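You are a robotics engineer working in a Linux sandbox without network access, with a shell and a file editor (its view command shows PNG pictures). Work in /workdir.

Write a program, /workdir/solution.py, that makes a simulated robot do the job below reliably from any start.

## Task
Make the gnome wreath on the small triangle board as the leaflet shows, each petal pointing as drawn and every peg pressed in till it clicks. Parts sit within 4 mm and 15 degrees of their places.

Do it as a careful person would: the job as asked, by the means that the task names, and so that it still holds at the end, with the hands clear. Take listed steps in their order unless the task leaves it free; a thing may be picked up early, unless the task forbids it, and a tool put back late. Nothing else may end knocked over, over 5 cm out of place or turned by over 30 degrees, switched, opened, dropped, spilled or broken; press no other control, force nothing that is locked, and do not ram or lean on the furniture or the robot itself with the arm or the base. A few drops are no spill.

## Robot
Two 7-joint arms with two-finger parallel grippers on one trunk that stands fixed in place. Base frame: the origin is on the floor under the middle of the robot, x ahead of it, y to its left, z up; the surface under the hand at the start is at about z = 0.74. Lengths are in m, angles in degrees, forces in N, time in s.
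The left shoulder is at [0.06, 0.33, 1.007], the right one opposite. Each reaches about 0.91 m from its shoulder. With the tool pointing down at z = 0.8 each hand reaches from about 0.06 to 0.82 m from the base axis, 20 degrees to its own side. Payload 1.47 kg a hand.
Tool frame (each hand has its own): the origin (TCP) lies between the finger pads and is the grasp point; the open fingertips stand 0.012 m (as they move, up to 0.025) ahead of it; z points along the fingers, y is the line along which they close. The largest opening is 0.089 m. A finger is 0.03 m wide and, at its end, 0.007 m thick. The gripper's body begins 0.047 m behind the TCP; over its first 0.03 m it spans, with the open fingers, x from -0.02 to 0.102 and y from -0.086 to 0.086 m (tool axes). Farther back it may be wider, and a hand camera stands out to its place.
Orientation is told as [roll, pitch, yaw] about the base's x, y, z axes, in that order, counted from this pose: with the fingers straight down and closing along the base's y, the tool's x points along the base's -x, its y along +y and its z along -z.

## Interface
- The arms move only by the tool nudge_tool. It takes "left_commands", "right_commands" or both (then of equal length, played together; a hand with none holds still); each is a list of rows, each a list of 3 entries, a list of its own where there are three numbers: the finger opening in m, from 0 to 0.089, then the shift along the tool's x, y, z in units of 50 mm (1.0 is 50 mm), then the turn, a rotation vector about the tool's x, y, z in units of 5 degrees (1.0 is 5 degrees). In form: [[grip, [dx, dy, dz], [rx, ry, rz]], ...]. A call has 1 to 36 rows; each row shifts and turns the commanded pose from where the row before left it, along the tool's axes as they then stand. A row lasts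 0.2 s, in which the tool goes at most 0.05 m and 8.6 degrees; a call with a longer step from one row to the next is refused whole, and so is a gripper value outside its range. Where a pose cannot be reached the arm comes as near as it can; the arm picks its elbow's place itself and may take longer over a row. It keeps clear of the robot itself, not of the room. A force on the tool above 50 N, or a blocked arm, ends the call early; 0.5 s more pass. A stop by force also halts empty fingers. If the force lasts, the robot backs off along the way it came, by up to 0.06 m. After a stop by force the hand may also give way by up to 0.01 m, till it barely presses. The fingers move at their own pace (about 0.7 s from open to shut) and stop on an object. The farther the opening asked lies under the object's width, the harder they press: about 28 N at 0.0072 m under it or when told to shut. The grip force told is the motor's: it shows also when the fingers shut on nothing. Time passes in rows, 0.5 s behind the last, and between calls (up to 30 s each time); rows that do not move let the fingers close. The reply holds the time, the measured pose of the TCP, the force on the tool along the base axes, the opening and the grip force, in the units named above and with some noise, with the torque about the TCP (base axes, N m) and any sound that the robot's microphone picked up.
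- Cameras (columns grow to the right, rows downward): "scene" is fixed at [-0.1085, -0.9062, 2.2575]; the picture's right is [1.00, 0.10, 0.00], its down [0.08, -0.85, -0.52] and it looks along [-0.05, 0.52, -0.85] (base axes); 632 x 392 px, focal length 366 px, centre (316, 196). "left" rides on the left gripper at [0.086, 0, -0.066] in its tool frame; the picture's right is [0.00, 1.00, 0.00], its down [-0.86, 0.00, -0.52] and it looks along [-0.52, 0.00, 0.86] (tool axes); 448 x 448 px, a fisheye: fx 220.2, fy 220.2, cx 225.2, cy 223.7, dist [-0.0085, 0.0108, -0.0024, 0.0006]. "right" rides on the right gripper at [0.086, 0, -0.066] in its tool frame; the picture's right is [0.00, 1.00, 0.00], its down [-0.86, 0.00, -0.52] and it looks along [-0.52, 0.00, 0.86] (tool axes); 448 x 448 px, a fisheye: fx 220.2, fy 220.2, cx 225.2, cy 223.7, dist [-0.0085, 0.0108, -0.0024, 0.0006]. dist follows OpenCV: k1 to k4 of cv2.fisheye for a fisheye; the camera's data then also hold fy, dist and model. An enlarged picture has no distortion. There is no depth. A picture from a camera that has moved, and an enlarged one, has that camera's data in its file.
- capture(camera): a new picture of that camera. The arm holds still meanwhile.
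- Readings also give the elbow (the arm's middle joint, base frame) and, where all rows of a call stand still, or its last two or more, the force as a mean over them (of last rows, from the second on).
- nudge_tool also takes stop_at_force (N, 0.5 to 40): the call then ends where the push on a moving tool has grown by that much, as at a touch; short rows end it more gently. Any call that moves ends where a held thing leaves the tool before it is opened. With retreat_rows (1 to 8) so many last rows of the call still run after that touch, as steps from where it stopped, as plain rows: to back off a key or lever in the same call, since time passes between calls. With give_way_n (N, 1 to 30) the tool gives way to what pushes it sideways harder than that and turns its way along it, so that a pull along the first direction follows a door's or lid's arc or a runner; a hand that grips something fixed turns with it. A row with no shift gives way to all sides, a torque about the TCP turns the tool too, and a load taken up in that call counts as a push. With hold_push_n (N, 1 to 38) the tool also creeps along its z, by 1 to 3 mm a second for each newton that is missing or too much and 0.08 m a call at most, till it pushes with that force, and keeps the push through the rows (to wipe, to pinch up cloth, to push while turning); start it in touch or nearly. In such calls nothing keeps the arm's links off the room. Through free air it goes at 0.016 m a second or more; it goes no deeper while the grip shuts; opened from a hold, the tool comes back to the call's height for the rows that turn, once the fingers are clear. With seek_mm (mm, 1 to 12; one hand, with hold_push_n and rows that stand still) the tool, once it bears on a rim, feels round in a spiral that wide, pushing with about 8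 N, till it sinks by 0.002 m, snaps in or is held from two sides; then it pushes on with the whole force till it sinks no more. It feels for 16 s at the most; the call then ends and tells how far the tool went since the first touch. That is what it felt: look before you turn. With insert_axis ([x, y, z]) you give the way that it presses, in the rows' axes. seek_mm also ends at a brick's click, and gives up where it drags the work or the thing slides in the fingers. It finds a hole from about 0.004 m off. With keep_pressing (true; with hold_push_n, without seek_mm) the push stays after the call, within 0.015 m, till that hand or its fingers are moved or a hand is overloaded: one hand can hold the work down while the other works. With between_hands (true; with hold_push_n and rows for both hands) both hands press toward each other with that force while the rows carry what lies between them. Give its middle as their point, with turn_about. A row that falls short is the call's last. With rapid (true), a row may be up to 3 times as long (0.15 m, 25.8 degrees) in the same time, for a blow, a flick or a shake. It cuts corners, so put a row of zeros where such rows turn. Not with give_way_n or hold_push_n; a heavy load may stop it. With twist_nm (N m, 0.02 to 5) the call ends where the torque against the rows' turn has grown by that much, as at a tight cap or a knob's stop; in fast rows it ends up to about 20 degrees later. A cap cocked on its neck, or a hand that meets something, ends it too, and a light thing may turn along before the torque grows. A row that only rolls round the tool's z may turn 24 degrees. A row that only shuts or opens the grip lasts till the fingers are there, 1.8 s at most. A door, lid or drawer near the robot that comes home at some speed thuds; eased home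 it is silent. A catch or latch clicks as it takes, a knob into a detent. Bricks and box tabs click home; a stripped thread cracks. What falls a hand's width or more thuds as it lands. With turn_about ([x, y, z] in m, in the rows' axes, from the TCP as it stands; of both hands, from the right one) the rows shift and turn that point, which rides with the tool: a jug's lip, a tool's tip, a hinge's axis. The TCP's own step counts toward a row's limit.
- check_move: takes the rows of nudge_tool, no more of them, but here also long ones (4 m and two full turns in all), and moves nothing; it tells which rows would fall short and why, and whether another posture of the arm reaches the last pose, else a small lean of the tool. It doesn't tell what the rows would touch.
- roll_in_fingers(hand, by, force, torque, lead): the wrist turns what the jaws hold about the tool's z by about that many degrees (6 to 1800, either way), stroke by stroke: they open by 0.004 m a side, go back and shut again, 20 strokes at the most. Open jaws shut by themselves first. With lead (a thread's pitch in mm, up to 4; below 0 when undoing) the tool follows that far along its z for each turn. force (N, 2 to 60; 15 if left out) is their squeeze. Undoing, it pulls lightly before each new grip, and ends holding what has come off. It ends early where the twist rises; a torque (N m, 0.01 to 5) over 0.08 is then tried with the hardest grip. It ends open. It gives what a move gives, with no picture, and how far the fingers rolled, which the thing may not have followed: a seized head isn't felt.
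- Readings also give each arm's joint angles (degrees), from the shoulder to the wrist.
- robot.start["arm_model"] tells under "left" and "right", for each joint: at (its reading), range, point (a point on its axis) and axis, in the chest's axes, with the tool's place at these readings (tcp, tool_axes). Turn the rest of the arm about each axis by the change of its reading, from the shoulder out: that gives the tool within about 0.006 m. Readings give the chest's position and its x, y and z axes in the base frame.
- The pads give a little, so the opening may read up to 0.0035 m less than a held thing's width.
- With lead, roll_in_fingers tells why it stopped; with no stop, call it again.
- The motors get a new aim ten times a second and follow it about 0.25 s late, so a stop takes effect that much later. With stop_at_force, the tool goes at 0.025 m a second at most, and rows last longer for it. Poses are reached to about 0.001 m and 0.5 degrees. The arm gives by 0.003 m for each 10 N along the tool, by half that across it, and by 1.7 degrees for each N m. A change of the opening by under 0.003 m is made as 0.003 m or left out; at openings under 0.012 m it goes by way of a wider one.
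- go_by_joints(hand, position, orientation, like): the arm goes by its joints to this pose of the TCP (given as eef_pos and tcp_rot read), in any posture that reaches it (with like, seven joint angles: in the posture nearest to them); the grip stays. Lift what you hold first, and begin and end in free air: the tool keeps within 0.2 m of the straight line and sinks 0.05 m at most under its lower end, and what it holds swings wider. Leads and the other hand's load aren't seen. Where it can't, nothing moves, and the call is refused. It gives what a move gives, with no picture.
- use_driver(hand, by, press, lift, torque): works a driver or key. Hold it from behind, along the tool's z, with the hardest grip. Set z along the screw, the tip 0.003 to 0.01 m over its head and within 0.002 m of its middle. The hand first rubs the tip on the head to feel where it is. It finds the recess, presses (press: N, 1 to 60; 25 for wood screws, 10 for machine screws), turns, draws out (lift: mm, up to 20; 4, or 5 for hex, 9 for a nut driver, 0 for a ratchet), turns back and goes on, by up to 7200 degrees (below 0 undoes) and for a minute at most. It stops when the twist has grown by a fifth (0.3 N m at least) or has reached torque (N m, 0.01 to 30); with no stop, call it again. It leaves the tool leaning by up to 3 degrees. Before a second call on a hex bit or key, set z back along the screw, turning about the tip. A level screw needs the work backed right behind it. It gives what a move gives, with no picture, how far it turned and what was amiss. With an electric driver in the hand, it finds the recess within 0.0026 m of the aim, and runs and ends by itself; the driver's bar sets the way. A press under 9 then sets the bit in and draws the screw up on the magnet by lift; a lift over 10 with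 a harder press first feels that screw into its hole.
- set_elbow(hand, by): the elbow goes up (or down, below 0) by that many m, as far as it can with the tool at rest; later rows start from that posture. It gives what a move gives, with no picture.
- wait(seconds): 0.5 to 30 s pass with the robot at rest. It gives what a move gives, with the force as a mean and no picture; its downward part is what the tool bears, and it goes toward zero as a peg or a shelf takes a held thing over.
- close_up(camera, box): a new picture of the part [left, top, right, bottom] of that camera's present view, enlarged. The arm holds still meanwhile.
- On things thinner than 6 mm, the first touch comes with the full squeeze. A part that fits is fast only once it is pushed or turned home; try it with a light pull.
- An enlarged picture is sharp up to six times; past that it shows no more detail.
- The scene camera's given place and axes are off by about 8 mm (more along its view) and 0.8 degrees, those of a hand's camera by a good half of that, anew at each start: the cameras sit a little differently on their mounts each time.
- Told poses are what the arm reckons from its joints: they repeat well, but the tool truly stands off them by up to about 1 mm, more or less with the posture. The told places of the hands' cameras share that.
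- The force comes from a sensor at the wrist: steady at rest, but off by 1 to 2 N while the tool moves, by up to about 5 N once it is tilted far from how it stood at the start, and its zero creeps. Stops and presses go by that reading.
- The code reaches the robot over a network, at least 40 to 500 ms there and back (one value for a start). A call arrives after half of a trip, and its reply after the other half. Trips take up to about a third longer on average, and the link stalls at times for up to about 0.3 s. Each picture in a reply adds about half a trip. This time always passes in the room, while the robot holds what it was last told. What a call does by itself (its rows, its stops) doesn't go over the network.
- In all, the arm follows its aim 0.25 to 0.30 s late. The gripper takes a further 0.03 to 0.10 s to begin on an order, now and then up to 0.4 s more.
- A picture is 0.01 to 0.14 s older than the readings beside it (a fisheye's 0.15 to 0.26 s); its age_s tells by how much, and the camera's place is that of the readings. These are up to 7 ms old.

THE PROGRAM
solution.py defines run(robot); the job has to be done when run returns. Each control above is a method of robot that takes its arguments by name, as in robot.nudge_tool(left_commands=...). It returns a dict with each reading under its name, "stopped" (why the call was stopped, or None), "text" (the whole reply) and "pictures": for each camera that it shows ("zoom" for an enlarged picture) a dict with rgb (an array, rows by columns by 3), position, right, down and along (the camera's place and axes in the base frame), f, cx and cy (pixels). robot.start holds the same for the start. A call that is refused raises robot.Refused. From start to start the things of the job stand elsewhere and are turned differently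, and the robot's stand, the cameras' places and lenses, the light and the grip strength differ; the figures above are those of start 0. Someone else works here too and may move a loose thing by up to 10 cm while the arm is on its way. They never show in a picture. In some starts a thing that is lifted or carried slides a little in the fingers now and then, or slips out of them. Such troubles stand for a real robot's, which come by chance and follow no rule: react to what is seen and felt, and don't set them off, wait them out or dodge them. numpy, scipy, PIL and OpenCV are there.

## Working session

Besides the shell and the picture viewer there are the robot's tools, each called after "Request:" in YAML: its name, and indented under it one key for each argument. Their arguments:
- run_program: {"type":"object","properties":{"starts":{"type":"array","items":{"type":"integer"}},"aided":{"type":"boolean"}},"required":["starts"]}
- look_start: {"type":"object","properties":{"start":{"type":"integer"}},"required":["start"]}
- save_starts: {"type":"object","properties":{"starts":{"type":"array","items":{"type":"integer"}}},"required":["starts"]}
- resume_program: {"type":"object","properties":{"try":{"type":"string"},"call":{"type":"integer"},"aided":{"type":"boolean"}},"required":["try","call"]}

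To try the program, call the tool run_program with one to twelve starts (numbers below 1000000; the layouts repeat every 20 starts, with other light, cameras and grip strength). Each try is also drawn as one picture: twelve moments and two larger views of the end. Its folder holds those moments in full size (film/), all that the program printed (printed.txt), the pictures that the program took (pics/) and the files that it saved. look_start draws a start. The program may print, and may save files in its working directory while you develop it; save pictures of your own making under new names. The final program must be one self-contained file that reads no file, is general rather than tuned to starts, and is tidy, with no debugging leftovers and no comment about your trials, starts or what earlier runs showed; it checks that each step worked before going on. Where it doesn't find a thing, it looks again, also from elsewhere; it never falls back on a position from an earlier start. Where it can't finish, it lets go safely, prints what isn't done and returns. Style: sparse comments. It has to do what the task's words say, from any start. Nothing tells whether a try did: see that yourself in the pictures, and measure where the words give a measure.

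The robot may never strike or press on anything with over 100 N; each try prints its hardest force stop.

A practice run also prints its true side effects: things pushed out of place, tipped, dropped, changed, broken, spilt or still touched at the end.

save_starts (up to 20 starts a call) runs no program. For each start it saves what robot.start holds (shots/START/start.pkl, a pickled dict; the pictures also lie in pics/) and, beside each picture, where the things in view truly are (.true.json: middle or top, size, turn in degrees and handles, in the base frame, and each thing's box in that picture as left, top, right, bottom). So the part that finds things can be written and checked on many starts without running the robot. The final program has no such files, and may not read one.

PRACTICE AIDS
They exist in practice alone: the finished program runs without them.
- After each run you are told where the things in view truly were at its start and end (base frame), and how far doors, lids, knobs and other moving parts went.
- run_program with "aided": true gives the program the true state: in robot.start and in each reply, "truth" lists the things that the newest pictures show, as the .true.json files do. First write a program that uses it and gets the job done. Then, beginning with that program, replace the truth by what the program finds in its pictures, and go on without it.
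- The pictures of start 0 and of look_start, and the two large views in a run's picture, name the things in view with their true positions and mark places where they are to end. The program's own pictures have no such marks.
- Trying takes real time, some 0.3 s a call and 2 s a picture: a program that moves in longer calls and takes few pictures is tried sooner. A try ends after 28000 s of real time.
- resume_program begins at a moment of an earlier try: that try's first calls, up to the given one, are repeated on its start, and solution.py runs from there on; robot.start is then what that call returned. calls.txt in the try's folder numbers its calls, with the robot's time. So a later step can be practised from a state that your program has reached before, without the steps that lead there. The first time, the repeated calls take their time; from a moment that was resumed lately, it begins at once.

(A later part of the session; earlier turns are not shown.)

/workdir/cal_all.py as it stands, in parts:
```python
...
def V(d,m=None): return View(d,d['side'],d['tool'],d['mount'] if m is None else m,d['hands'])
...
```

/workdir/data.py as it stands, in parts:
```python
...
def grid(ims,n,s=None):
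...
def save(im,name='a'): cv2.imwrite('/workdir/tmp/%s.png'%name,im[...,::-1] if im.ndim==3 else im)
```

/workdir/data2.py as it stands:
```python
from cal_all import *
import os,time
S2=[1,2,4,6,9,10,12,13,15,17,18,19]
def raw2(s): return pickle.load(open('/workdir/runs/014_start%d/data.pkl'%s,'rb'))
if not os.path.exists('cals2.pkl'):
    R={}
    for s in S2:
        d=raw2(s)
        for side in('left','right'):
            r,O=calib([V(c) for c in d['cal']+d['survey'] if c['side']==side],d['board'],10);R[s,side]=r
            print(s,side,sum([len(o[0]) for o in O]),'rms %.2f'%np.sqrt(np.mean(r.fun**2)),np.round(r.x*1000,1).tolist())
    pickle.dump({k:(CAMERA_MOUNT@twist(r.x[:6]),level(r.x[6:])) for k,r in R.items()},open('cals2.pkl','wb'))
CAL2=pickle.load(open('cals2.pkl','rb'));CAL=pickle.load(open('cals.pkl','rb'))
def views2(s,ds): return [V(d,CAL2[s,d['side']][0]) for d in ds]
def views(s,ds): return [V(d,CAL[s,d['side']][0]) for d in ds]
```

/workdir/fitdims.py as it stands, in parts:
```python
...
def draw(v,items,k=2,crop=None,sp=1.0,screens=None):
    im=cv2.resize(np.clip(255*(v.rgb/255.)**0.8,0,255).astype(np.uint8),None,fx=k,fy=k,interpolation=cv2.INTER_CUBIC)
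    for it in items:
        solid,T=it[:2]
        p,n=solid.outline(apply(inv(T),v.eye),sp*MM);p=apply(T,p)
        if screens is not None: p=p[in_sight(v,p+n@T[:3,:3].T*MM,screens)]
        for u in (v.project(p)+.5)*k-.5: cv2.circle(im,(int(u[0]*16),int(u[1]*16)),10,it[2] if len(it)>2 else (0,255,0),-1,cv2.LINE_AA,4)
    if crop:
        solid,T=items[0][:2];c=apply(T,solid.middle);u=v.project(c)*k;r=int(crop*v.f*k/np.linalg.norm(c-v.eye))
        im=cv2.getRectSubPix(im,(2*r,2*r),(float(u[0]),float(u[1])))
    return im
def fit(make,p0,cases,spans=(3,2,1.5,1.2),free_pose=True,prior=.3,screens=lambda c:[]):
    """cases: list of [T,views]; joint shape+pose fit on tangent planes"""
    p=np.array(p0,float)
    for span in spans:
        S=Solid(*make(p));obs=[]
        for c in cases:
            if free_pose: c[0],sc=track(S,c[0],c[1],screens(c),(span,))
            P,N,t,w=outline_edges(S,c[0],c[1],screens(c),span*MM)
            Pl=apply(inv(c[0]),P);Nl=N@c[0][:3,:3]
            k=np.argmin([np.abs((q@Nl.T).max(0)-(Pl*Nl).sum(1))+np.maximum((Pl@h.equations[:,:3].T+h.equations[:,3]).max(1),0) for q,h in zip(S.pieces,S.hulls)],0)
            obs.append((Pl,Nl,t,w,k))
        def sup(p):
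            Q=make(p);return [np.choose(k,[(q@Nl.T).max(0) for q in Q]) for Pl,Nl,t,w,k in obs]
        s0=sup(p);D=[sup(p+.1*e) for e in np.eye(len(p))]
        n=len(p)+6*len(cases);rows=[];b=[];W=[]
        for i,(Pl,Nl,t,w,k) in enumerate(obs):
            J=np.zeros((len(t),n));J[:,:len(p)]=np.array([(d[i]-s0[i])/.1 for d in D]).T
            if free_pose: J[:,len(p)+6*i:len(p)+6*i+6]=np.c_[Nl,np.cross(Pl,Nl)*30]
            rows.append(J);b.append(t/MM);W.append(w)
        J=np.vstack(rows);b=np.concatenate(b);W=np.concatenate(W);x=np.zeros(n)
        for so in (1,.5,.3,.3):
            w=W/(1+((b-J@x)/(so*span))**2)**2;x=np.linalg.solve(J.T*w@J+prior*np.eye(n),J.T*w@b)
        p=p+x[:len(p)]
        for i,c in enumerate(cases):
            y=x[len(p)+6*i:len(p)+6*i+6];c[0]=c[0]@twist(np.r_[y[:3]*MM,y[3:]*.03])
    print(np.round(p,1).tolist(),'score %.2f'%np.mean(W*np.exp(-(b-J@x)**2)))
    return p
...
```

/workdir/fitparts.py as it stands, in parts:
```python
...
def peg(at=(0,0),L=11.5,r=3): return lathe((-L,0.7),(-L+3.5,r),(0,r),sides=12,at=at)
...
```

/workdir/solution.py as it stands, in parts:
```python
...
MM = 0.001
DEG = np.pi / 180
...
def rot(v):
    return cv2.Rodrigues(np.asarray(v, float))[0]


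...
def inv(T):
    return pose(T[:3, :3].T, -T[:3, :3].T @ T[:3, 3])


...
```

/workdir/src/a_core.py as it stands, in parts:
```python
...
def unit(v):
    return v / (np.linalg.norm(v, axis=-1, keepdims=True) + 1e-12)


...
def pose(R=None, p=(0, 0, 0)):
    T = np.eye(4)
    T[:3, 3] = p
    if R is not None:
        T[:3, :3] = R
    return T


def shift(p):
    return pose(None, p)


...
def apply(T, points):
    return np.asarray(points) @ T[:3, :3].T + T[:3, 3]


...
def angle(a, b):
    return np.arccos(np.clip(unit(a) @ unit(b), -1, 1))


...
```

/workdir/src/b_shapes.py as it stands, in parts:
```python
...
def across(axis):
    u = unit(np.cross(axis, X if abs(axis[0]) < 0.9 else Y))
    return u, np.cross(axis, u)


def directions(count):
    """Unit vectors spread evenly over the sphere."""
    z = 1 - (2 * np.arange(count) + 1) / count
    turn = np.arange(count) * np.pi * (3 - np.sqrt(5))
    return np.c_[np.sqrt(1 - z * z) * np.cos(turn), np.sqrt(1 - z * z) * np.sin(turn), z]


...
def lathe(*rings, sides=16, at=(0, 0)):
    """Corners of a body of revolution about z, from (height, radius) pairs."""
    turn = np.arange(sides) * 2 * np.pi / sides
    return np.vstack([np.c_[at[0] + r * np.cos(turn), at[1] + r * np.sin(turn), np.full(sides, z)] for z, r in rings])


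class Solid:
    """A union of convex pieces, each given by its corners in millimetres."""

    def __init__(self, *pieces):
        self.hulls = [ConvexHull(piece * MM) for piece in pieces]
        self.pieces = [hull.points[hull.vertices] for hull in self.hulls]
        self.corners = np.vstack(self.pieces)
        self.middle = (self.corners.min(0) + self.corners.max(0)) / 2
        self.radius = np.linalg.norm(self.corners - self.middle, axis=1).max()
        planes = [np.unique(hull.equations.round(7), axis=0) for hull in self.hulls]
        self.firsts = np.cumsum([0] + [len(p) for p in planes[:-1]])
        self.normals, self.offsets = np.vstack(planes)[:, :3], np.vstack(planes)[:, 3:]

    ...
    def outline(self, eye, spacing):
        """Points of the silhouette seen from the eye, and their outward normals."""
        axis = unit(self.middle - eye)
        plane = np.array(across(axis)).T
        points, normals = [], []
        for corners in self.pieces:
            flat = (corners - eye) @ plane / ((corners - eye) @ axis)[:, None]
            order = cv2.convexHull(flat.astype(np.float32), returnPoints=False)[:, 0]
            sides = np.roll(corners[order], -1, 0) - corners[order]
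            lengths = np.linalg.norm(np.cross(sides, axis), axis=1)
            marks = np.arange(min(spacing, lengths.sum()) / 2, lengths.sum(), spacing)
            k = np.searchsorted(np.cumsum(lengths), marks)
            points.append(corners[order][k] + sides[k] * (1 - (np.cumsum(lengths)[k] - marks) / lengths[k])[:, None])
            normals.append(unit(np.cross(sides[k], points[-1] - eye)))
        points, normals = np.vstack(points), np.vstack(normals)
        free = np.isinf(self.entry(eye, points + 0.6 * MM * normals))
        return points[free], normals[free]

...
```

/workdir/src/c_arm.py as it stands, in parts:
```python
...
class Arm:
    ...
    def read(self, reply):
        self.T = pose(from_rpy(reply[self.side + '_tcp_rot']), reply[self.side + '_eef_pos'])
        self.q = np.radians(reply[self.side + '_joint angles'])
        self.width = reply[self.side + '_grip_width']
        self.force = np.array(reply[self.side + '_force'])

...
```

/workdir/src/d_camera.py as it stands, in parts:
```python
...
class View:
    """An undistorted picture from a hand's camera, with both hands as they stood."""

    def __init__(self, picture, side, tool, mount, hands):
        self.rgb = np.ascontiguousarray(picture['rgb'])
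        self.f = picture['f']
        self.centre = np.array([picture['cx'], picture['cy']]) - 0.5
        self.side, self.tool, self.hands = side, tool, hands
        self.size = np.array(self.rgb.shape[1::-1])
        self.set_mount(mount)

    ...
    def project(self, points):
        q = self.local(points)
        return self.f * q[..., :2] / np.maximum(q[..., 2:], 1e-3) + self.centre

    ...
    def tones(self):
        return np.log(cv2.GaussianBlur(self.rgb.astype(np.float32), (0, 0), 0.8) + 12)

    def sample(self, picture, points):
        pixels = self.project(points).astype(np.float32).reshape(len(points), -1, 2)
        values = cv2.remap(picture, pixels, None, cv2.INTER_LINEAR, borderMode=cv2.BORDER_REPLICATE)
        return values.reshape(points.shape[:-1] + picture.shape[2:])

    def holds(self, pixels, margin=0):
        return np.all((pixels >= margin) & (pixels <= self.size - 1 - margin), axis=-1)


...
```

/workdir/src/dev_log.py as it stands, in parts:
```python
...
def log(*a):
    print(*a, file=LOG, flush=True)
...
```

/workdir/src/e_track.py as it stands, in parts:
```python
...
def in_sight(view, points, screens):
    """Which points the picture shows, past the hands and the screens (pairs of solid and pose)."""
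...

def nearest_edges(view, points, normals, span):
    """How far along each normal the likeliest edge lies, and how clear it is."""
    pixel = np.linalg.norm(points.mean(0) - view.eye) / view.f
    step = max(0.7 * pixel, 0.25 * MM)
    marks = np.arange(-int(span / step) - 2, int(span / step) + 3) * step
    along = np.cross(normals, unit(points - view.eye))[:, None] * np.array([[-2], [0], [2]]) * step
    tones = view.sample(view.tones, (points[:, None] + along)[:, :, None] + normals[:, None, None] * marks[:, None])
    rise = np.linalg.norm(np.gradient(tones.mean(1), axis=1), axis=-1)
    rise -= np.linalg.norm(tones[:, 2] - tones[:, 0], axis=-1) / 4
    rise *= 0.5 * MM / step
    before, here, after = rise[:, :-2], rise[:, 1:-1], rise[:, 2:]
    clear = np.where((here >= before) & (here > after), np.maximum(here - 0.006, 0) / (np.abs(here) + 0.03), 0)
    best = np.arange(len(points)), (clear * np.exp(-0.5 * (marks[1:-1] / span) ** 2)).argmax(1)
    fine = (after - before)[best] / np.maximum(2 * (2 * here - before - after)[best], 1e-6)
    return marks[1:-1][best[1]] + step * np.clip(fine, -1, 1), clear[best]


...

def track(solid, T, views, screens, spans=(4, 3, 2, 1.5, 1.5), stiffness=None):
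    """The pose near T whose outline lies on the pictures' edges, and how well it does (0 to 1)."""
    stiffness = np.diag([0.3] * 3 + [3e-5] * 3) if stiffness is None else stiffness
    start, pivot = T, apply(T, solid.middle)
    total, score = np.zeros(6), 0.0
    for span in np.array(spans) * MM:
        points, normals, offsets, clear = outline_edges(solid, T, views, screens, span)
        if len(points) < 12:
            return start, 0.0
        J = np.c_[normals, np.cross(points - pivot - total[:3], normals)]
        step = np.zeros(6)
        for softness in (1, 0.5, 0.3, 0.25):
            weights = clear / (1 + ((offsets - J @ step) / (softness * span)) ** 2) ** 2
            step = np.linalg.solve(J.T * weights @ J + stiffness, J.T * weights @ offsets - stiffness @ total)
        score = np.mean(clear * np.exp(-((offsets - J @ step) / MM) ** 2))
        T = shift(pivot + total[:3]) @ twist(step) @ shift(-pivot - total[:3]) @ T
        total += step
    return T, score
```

View /workdir/tmp/a.png

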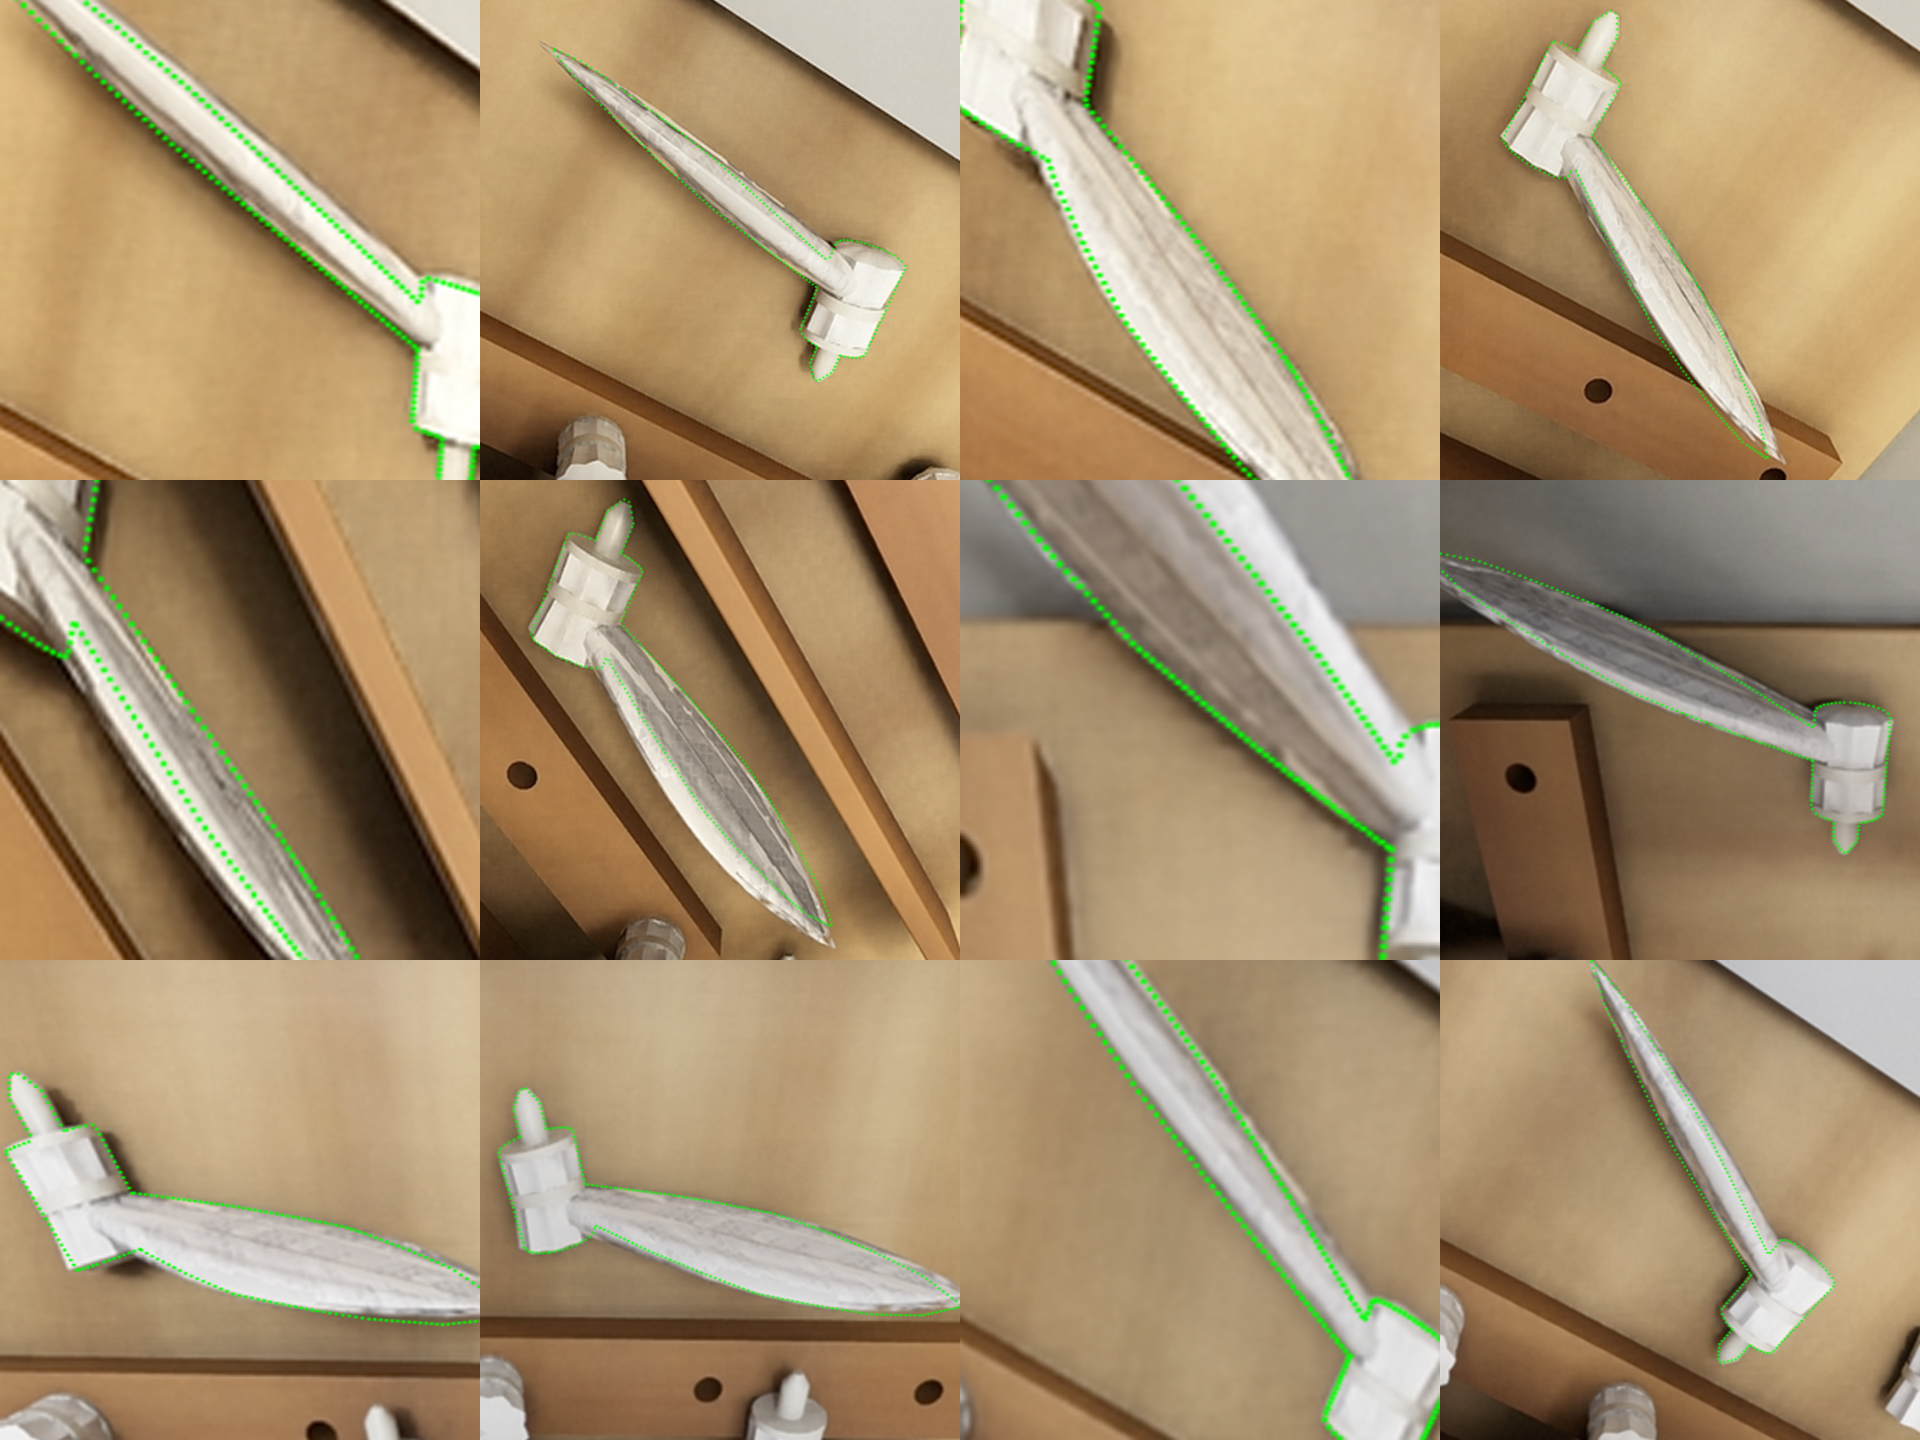

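```bash
cd /workdir && python3 - <<'EOF'
s=open('src/d_camera.py').read()
s=s.replace('''    def __init__(self, picture, side, tool, mount, hands):''','''    def __init__(self, picture, side, tool, mount, hands, cast=(0, 0, 0)):''')
s=s.replace('''        self.side, self.tool, self.hands = side, tool, hands
''','''        self.side, self.tool, self.hands, self.cast = side, tool, hands, cast
''')
s=s.replace('''        return np.log(cv2.GaussianBlur(self.rgb.astype(np.float32), (0, 0), 0.8) + 12)
''','''        """Brightness, red over green and green over blue, all as logarithms."""
        logs = np.log(cv2.GaussianBlur(self.rgb.astype(np.float32), (0, 0), 0.8) + 8)
        return (logs @ [[0.2, 1, 0], [0.4, -1, 1], [0.4, 0, -1]] - self.cast).astype(np.float32)
''')
s+='''

def colour_cast(views, board):
    """The tint that a camera gives the grey board."""
    spots = apply(board, np.array([(x, y, 0) for x in range(-30, 31, 10) for y in range(-130, 60, 10)]) * MM)
    tones = [view.sample(view.tones, spots[None])[0, view.holds(view.project(spots))] for view in views]
    return np.median(np.vstack(tones), axis=0) * [0, 1, 1]
'''
open('src/d_camera.py','w').write(s)
s=open('src/b_shapes.py').read()
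s=s.replace('''    def __init__(self, *pieces):
''','''    def __init__(self, *pieces, tints=None):
        self.tints = np.zeros((len(pieces), 2)) if tints is None else np.array(tints)
''')
s=s.replace('''and their outward normals."""''','''their outward normals and their tints."""''')
s=s.replace('''        points, normals = np.vstack(points), np.vstack(normals)
        free''','''        tints = np.repeat(self.tints, [len(p) for p in points], axis=0)
        points, normals = np.vstack(points), np.vstack(normals)
        free''').replace("return points[free], normals[free]","return points[free], normals[free], tints[free]")
open('src/b_shapes.py','w').write(s)
s=open('src/e_track.py').read()
a=s.index('def nearest_edges');b=s.index('def track')
s=s[:a]+'''def nearest_edges(view, points, normals, tints, span):
    """How far along each normal the likeliest edge lies, and how clear it is."""
    pixel = np.median(np.linalg.norm(view.project(points + MM * normals) - view.project(points), axis=1))
    step = max(0.7 / pixel, 0.35) * MM
    marks = np.arange(-int(span / step) - 2, int(span / step) + 3) * step
    along = np.cross(normals, unit(points - view.eye))[:, None] * np.array([[-2], [0], [2]]) * step
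    tones = view.sample(view.tones, (points[:, None] + along)[:, :, None] + normals[:, None, None] * marks[:, None])
    mean = tones.mean(1)
    strange = np.linalg.norm(mean[..., 1:] - tints[:, None], axis=-1)
    darker = -np.gradient(mean[..., 0], axis=1)
    rise = 2 * np.gradient(strange, axis=1) + np.maximum(darker, -0.5 * darker) * np.exp(-(strange / 0.7) ** 2) * 0.7
    rise -= np.linalg.norm(tones[:, 2] - tones[:, 0], axis=-1) / 6
    rise *= 0.5 * MM / step
    before, here, after = rise[:, :-2], rise[:, 1:-1], rise[:, 2:]
    peaks = np.where((here >= before) & (here > after), np.maximum(here - 0.005, 0), 0)
    best = np.arange(len(points)), (peaks * np.exp(-(marks[1:-1] / span) ** 2)).argmax(1)
    fine = (after - before)[best] / np.maximum(2 * (2 * here - before - after)[best], 1e-6)
    return marks[1:-1][best[1]] + step * np.clip(fine, -1, 1), peaks[best] / (peaks[best] + 0.03)


def outline_edges(solid, T, views, screens, span):
    found = [np.zeros((0, 8))]
    for view in views:
        points, normals, tints = solid.outline(apply(inv(T), view.eye), 2 * MM)
        points, normals = apply(T, points), normals @ T[:3, :3].T
        seen = in_sight(view, points + MM * normals, screens)
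        if seen.any():
            offsets, clear = nearest_edges(view, points[seen], normals[seen], tints[seen], span)
            found.append(np.c_[points[seen], normals[seen], offsets, clear])
    found = np.vstack(found)
    return found[:, :3], found[:, 3:6], found[:, 6], found[:, 7]


'''+s[b:]
open('src/e_track.py','w').write(s)
s=open('data2.py').read()
s=s[:s.index('def views2')]+'''@lru_cache(None)
def cast(s,side,new):
    m,B=(CAL2 if new else CAL)[s,side]
    return colour_cast([V(c,m) for c in (raw2 if new else raw)(s)['cal'] if c['side']==side],B)
def views2(s,ds): return [View(d,d['side'],d['tool'],CAL2[s,d['side']][0],d['hands'],cast(s,d['side'],1)) for d in ds]
def views(s,ds): return [View(d,d['side'],d['tool'],CAL[s,d['side']][0],d['hands'],cast(s,d['side'],0)) for d in ds]
'''
open('data2.py','w').write(s)
s=open('fitdims.py').read()
s=s.replace("p,n=solid.outline","p,n,_=solid.outline").replace("r=int(crop*v.f*k/np.linalg.norm(c-v.eye))","r=int(k*np.linalg.norm(v.project(c+crop*np.array(across(unit(c-v.eye))))-v.project(c),axis=1).mean())")
s=s.replace("screens=lambda c:[]):","screens=lambda c:[],tints=None):").replace("S=Solid(*make(p));obs","S=Solid(*make(p),tints=tints);obs")
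open('fitdims.py','w').write(s)
EOF
cat > tints.py <<'EOF'
from fitdims import *
pts=dict(nose=(-105,270,36),brim=(30,271,35),pom=(-110,193,42),red=(0,380,35),tray=(-130,100,-13),table=(-190,100,-22),bar=(-60,271,1),flake=(110,205,6),white=(0,-410,35),tableR=(-190,-100,-22))
for n,p in pts.items():
    o=[]
    for s in S2:
        vs=views2(s,raw2(s)['survey']);r=[]
        for v in vs:
            P=apply(CAL2[s,v.side][1],np.array(p)*MM)
            if v.holds(v.project(P),3) and angle(v.eye-P,Z)<.5: r.append(v.sample(v.tones,P[None,None])[0,0])
        o.append(np.median(r,0)[1:])
    print(n,' '.join('%.2f,%.2f'%tuple(x) for x in o))
EOF
python3 tints.py; python3 fitparts.py
```

```text
nose 0.27,0.34 0.24,0.23 0.32,0.40 0.19,0.19 0.26,0.23 0.32,0.41 0.22,0.21 0.25,0.23 0.16,0.19 0.18,0.18 0.27,0.24 0.18,0.20
brim 0.26,0.35 0.00,0.00 -0.00,0.02 0.00,0.02 0.02,0.03 0.01,-0.00 -0.01,0.01 -0.01,0.01 0.00,-0.02 0.01,0.01 0.01,0.03 -0.01,0.00
pom 0.02,0.03 0.02,0.03 0.28,0.36 0.02,0.03 0.01,0.01 0.00,0.01 0.32,0.43 0.01,0.02 0.02,0.03 0.03,0.03 0.01,0.02 -0.00,0.01
red 1.34,-0.06 1.48,-0.06 1.42,-0.04 1.43,-0.07 1.42,-0.09 1.39,-0.04 1.49,-0.07 1.42,-0.05 1.37,-0.04 1.38,-0.08 1.42,-0.06 1.41,-0.07
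tray 0.14,0.31 0.18,0.35 0.19,0.34 0.17,0.30 0.19,0.34 0.18,0.35 0.18,0.35 0.19,0.33 0.15,0.33 0.16,0.29 0.19,0.35 0.16,0.31
table 0.03,0.07 0.04,0.08 0.04,0.09 0.05,0.08 0.03,0.08 0.03,0.10 0.03,0.08 0.04,0.08 0.04,0.09 0.05,0.07 0.04,0.08 0.03,0.07
bar 0.31,0.35 0.33,0.36 0.37,0.40 0.32,0.31 0.35,0.38 0.36,0.37 0.33,0.33 0.37,0.35 0.31,0.35 0.29,0.30 0.37,0.36 0.32,0.33
flake -0.15,-0.12 -0.17,-0.15 0.29,0.37 -0.18,-0.14 -0.18,-0.16 -0.17,-0.15 -0.18,-0.17 0.29,0.34 -0.13,-0.13 -0.17,-0.13 0.29,0.35 0.27,0.34
white -0.00,-0.01 -0.00,-0.01 -0.01,-0.00 0.00,0.01 0.01,-0.00 0.00,-0.02 -0.00,-0.00 0.33,0.40 -0.01,-0.02 0.00,0.01 -0.00,0.01 -0.00,-0.00
tableR 0.04,0.08 0.04,0.10 0.04,0.10 0.03,0.07 0.05,0.09 0.04,0.10 0.03,0.10 0.04,0.08 0.04,0.10 0.03,0.06 0.04,0.09 0.04,0.08
15 90 0.64; 15 10 0.44; 15 90 0.65; 15 90 0.64; 17 90 0.61; 17 90 0.67; 17 90 0.56; 2 90 0.63; 2 90 0.60; 9 90 0.63; 12 90 0.64; 19 90 0.66; 19 90 0.66; 19 91 0.53; 13 90 0.62; [8.6, 22.6, 6.5, 15.1, 84.0, 49.0, 11.1, 3.1, 7.8, 9.0, 16.0, 19.6, 22.1, 20.3, 16.0, 8.6, 1.3, 3.2, 2.7, 3.8, 4.2, 4.1, 3.9, 2.7, 1.5, 0.5] score 0.69
```

View /workdir/tmp/a.png

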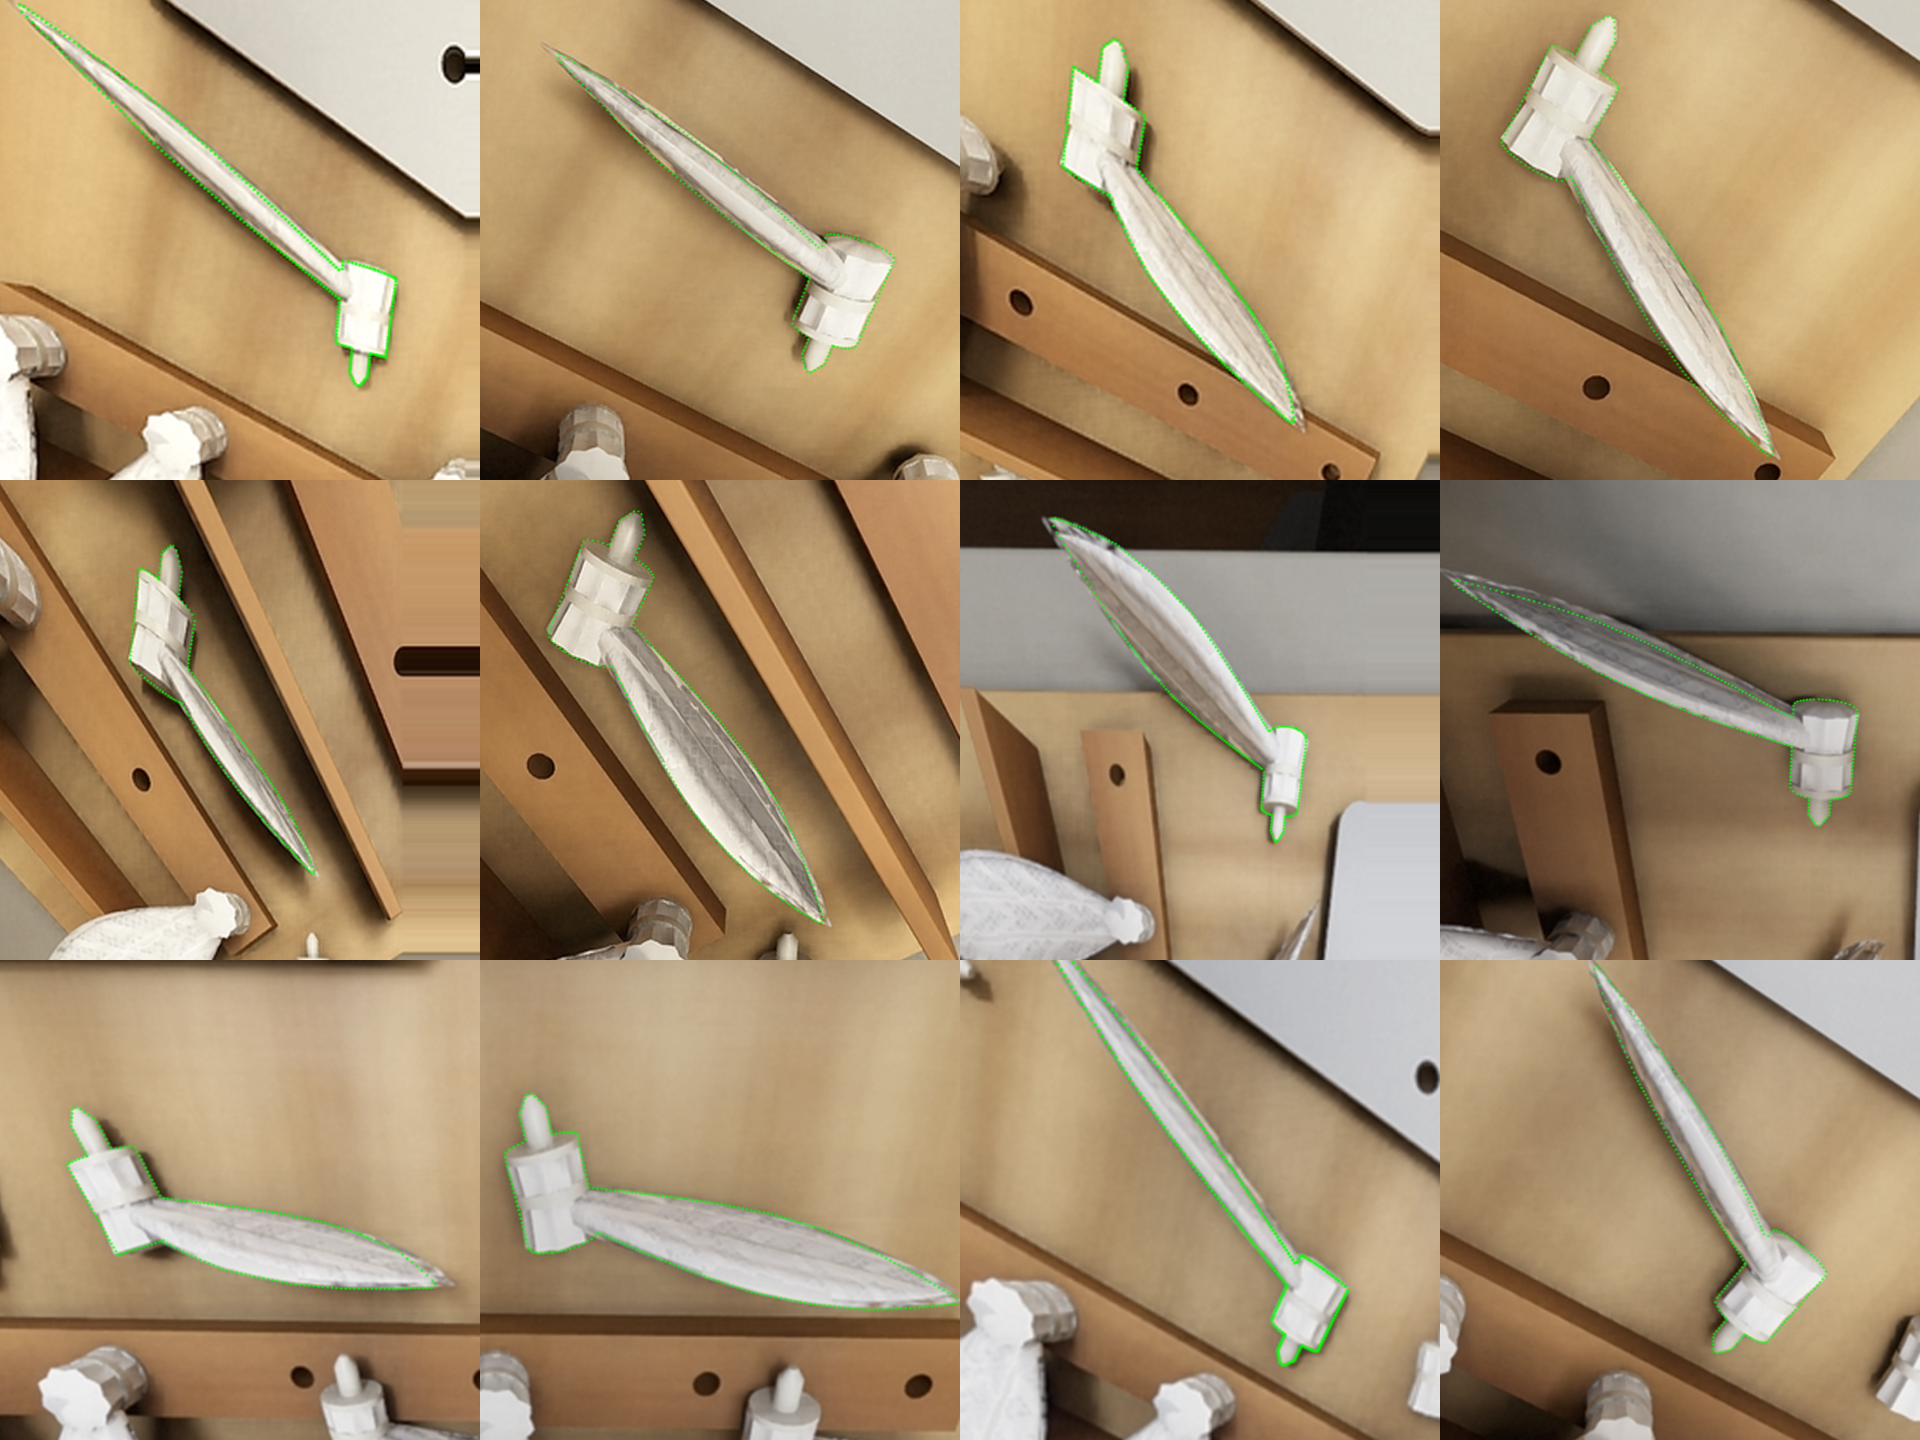

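```bash
cd /workdir && cat > fit4.py <<'EOF'
from fitparts import *
def ball(r,z): return directions(140)*r*1.008+[0,0,z]
def nose(p): return [ball(p[0],p[1]),lathe((-p[2],0.7),(-p[2]+3.5,3),(4,3),sides=12)]
def pom(p): return [ball(p[0],p[1]),lathe((0,p[3]),(14,p[3])),peg(L=p[2])]
def brim(p): return [np.vstack([box((-p[0],p[0]),(-p[1],p[1]),(p[2],p[2]-2)),box((-p[3],p[3]),(-p[4],p[4]),(p[5],p[6])),box((-p[7],p[7]),(-p[8],p[8]),(0,.1))]),peg((40,0),p[9]),peg((-40,0),p[9])]
def flake(p):
    arms=[box((-p[1],p[1]),(-p[0],p[0]),(p[2],p[3]))@rot(Z*k*60*DEG).T for k in range(3)]
    tw=[(box((-p[4],p[4]),(0,p[5]),(p[2],p[3]))@rot(Z*s*p[7]*5*DEG).T+[0,p[6],0])@rot(Z*k*60*DEG).T for k in range(6) for s in(1,-1)]
    return arms+tw+[np.vstack([lathe((p[3],p[8]),(p[9],p[8]),(p[9]+.5*p[8],.87*p[8]),(p[9]+.87*p[8],.5*p[8]),(p[9]+p[8],.1))]),peg()]
N,W,Bl=(.22,.22),(0,0),(-.55,-.3)
def get(d,n): return [c for c in d['close'] if c[0]==n][0]
def held(n,at):
    out=[]
    B=CAL[0,'left'][1];out.append([B@shift(np.array(at)*MM),views(0,get(raw(0),n)[2])])
    for s in (2,9,15,17):
        B=CAL2[s,'left'][1];T=B@shift(np.array(at)*MM)
        out.append([T,[v for v in views2(s,raw2(s)['survey']) if v.side=='left' and v.holds(v.project(T[:3,3]),30)]])
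    return out
def loose(S,c,vs,zs,n=150):
    rng=np.random.default_rng(0);best=[]
    for k in range(n):
        R=rot(Z*rng.uniform(0,6.3))@rot(X*rng.uniform(*zs[1:])*DEG)
        P=np.r_[c[:2]+rng.normal(0,.006,2),zs[0]]
        best.append(track(S,pose(R,P-R@S.middle),vs[::2],[],(10,6,4,3,2)))
    T,sc=max(best,key=lambda b:b[1]);print('loose',sc,np.round(T[:3,2],2));return [T,vs]
ims=[]
cs=held('nose',(-105,270.5,1));p=fit(nose,(19,30,11),cs,spans=(12,8,5,3,2),free_pose=False,tints=[N,W])
cs2=held('pompom',(-110,193,1));p2=fit(pom,(19,30,11,5.5),cs2,spans=(12,8,5,3,2),free_pose=False)
cs3=held('brim',(55,270.5,1));p3=fit(brim,(83,14,36,83,16,8,25,78,12,11),cs3,spans=(8,5,3,2,2),free_pose=False)
cs4=held('flake',(110,193,1));p4=fit(flake,(24,2.2,2,6,1.6,8,14,9,7,14),cs4,spans=(2,2,1.5,1.5,1),free_pose=False,tints=[Bl]*15+[W,W])
v=cs4[0][1][3];print(v.sample(v.tones,apply(cs4[0][0],np.array([[[0,y,6] for y in range(9,22,3)]])*MM)))
for S,c,r in ((nose(p),cs,.04),(pom(p2),cs2,.04),(brim(p3),cs3,.09),(flake(p4),cs4,.035)):
    ims+=[draw(v,[(Solid(*S),c[0][0])],crop=r) for v in c[0][1][:3]]
save(grid(ims,6,330))
EOF
python3 fit4.py
```

```text
[19.1, 24.2, 12.7] score 0.19
[19.2, 23.9, 11.1, 8.0] score 0.30
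[84.5, 15.2, 34.5, 82.9, 14.5, 2.6, 33.5, 81.8, 13.6, 11.0] score 0.35
[23.3, 3.1, 2.3, 3.6, 1.8, 7.6, 14.5, 11.5, 5.1, 16.1] score 0.26
[[[ 5.3051906  -0.14027089 -0.11639857]
  [ 5.3472176  -0.15786268 -0.11823228]
  [ 5.36113    -0.15863027 -0.12328717]
  [ 5.374216   -0.16137311 -0.1202215 ]
  [ 5.382754   -0.15078416 -0.11572757]]]
```

View /workdir/tmp/a.png

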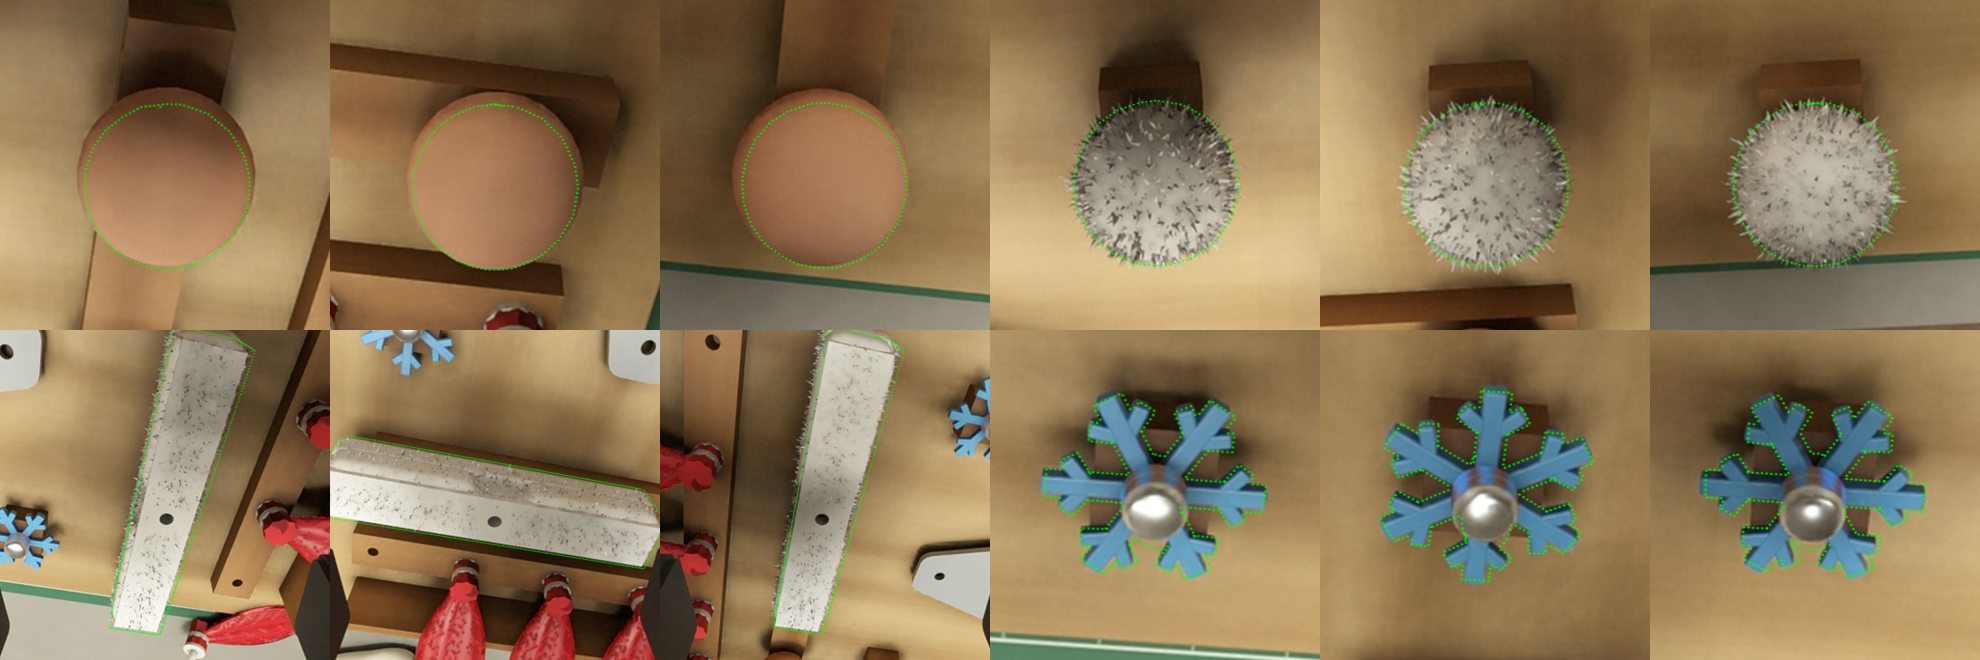

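```bash
cd /workdir && python3 - <<'EOF'
from fitdims import *
d=raw(0);B=CAL[0,'left'][1]
c=[c for c in d['close'] if c[0]=='nose'][0]
np.set_printoptions(linewidth=200,suppress=True,precision=2)
for v in views(0,c[2])[2:]:
    C=apply(B,np.array([-105,270.5,22])*MM);u,w=across(unit(C-v.eye))
    for dd in (u,w):
        P=C+dd*np.array([0,10,15,17,18,19,20,21,22,23,25])[:,None]*MM
        print(v.sample(v.rgb,P[None])[0].tolist());print(v.sample(v.tones,P[None])[0].T)
c=[c for c in d['close'] if c[0]=='flake'][0]
for v in views(0,c[2]):
    print(v.cast,v.sample(v.rgb,apply(B,np.array([[[110,193+y,5] for y in (12,15,18,35)]])*MM))[0].tolist())
EOF
```

```text
[[155, 104, 69], [161, 112, 74], [162, 110, 74], [158, 109, 72], [156, 106, 70], [150, 100, 66], [124, 86, 51], [117, 89, 51], [124, 93, 56], [125, 94, 54], [127, 96, 55]]
[[4.64 4.7  4.7  4.68 4.65 4.6  4.44 4.43 4.48 4.49 4.51]
 [0.37 0.35 0.36 0.35 0.36 0.37 0.33 0.26 0.26 0.25 0.26]
 [0.33 0.32 0.32 0.33 0.33 0.34 0.41 0.44 0.42 0.44 0.44]]
[[155, 104, 69], [142, 95, 61], [127, 84, 53], [116, 76, 47], [108, 68, 43], [100, 62, 38], [95, 59, 35], [105, 74, 42], [117, 88, 49], [111, 92, 58], [33, 50, 32]]
[[ 4.64  4.55  4.44  4.34  4.26  4.17  4.11  4.25  4.42  4.39  3.98]
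 [ 0.37  0.38  0.38  0.39  0.41  0.42  0.43  0.32  0.25  0.16 -0.28]
 [ 0.33  0.34  0.36  0.37  0.35  0.38  0.39  0.44  0.47  0.4   0.26]]
[[209, 167, 126], [205, 160, 119], [200, 153, 110], [191, 142, 101], [186, 137, 95], [177, 127, 88], [154, 111, 70], [168, 139, 94], [168, 140, 93], [170, 141, 95], [171, 142, 95]]
[[5.1  5.06 5.   4.93 4.9  4.83 4.73 4.86 4.88 4.89 4.9 ]
 [0.21 0.23 0.26 0.28 0.29 0.31 0.29 0.19 0.17 0.17 0.17]
 [0.22 0.23 0.26 0.28 0.29 0.3  0.34 0.32 0.33 0.32 0.33]]
[[209, 167, 126], [201, 155, 114], [187, 139, 99], [179, 131, 92], [171, 124, 87], [158, 112, 77], [139, 96, 65], [111, 73, 44], [119, 83, 53], [120, 86, 54], [123, 86, 56]]
[[5.1  5.03 4.92 4.86 4.81 4.71 4.57 4.36 4.41 4.43 4.45]
 [0.21 0.24 0.28 0.29 0.31 0.32 0.34 0.36 0.33 0.32 0.33]
 [0.22 0.24 0.27 0.28 0.28 0.29 0.31 0.37 0.36 0.36 0.34]]
[0.   0.   0.05] [[71, 118, 151], [78, 133, 166], [81, 138, 172], [144, 109, 65]]
[0.   0.   0.05] [[100, 100, 96], [65, 120, 156], [63, 120, 156], [127, 97, 56]]
[0.   0.   0.05] [[46, 83, 108], [49, 91, 120], [49, 91, 121], [120, 94, 55]]
[0.   0.   0.05] [[173, 203, 217], [175, 205, 221], [178, 208, 224], [179, 150, 104]]
```

```bash
cd /workdir && python3 - <<'EOF'
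s=open('src/e_track.py').read()
a=s.index('    mean = tones.mean(1)');b=s.index('    rise *= 0.5')
s=s[:a]+'''    change = np.gradient(tones.mean(1), axis=1)
    rise = np.maximum(-np.einsum('ijk,ik->ij', change, contrasts), 0) + 0.35 * np.linalg.norm(change, axis=-1)
    rise -= np.linalg.norm(tones[:, 2] - tones[:, 0], axis=-1) / 8
'''+s[b:]
s=s.replace('tints','contrasts')
open('src/e_track.py','w').write(s)
s=open('src/b_shapes.py').read().replace('tints','contrasts')
s=s.replace("self.contrasts = np.zeros((len(pieces), 2)) if contrasts is None else np.array(contrasts)","self.contrasts = np.array(contrasts or [WHITE] * len(pieces))")
s=s.replace('''class Solid:''','''# How each colour stands out from the wood and the table, in the tones of View.tones.
WHITE, RED, BLUE, PEACH = (0.45, -1.0, -1.7), (0.0, 1.5, -0.5), (0.0, -1.2, -1.0), (0.0, 2.0, -2.0)


class Solid:''')
open('src/b_shapes.py','w').write(s)
s=open('fitdims.py').read().replace('tints=tints','contrasts=tints')
open('fitdims.py','w').write(s)
s=open('fit4.py').read().replace("N,W,Bl=(.22,.22),(0,0),(-.55,-.3)","N,W,Bl=PEACH,WHITE,BLUE").replace("(19,30,11),cs,spans=(12,8,5,3,2)","(20.5,22,11),cs,spans=(4,3,3,2,2)").replace("(19,30,11,5.5),cs2,spans=(12,8,5,3,2)","(19,24,11,5.5),cs2,spans=(3,3,2)")
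s=s.replace("def held(n,at):\n    out=[]","def held(n,at):\n    out=[]")
s=s[:s.index("ims=[]")]+'''ims=[]
def cases(n,S,at,ls,zs):
    out=held(n,at)[:1]
    for s in ls:
        c=get(raw2(s),n);out.append(loose(S,c[1],views2(s,c[2]),zs,60))
    return out
def show(make,p,cs,r):
    for c in cs[:3]: ims.extend([draw(v,[(Solid(*make(p)),c[0])],crop=r) for v in c[1][1:4:2]])
def both(make,p,n,at,ls,zs,tints,r):
    cs=cases(n,Solid(*make(p),contrasts=tints),at,ls,zs)
    p=fit(make,p,cs[1:],tints=tints,prior=1);print('loose middle z',[np.round(apply(c[0],np.array([0,0,p[1]])*MM),4) for c in cs[1:]])
    print('held');fit(make,p,held(n,at),tints=tints,free_pose=False,prior=1);show(make,p,cs,r)
both(nose,(20.5,20,11),'nose',(-105,270.5,1),(1,4,10),(.7695,80,130),[N,W],.04)
both(pom,(19,24,11,5.5),'pompom',(-110,193,1),(4,12),(.76,60,130),None,.045)
both(brim,(83,14,35,83,15,6,30,78,12,11),'brim',(55,270.5,1),(1,),(.765,80,100),None,.1)
both(flake,(23,2.6,0,3.5,1.8,7.6,14.5,11,7,12),'flake',(110,193,1),(4,13,18,19),(.752,10,35),[Bl]*15+[W,W],.035)
save(grid(ims,6,330))
'''
open('fit4.py','w').write(s)
EOF
time python3 fit4.py
```

```text
loose 0.6767793891683719 [-0.16 -0.99 -0.02]
loose 0.6274843113213351 [-0.41  0.68 -0.62]
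loose 0.5958300380353183 [ 0.06 -0.99 -0.12]
[21.0, 20.3, 11.5] score 0.71
loose middle z [array([0.4246, 0.2116, 0.7687]), array([0.3141, 0.141 , 0.7691]), array([0.3094, 0.1273, 0.7689])]
held
[20.4, 21.2, 11.3] score 0.19
loose 0.46655155561518535 [-0.11  0.98 -0.16]
loose 0.42324621741447604 [-0.62 -0.38  0.69]
[19.5, 24.0, 11.1, 6.0] score 0.49
loose middle z [array([0.6186, 0.2274, 0.7585]), array([0.2871, 0.0262, 0.7662])]
held
[19.4, 23.8, 11.1, 6.9] score 0.29
loose 0.4616324295822437 [-0.91  0.41  0.03]
[83.0, 11.3, 34.7, 83.9, 16.1, 6.0, 30.2, 79.1, 11.6, 10.0] score 0.52
loose middle z [array([0.6682, 0.2613, 0.7634])]
held
[81.1, 11.3, 38.9, 85.2, 15.8, 6.6, 30.7, 78.7, 13.8, 10.0] score 0.37
loose 0.3679327610253376 [0.15 0.3  0.94]
loose 0.7207085433683473 [0.01 0.01 1.  ]
loose 0.2098638906224095 [-0.06 -0.73  0.68]
loose 0.6897485549872014 [0.01 0.01 1.  ]
[24.2, 2.7, 1.7, 3.4, 2.0, 7.4, 15.2, 12.4, 7.4, 10.5] score 0.60
loose middle z [array([0.577 , 0.2755, 0.7545]), array([0.6289, 0.3484, 0.7527]), array([0.5784, 0.1713, 0.7502]), array([0.7261, 0.1858, 0.754 ])]
held
[23.2, 3.1, 1.7, 3.8, 2.2, 6.7, 15.6, 13.3, 7.3, 9.9] score 0.26
real	0m25.494s
user	0m27.915s
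sys	0m1.187s
```

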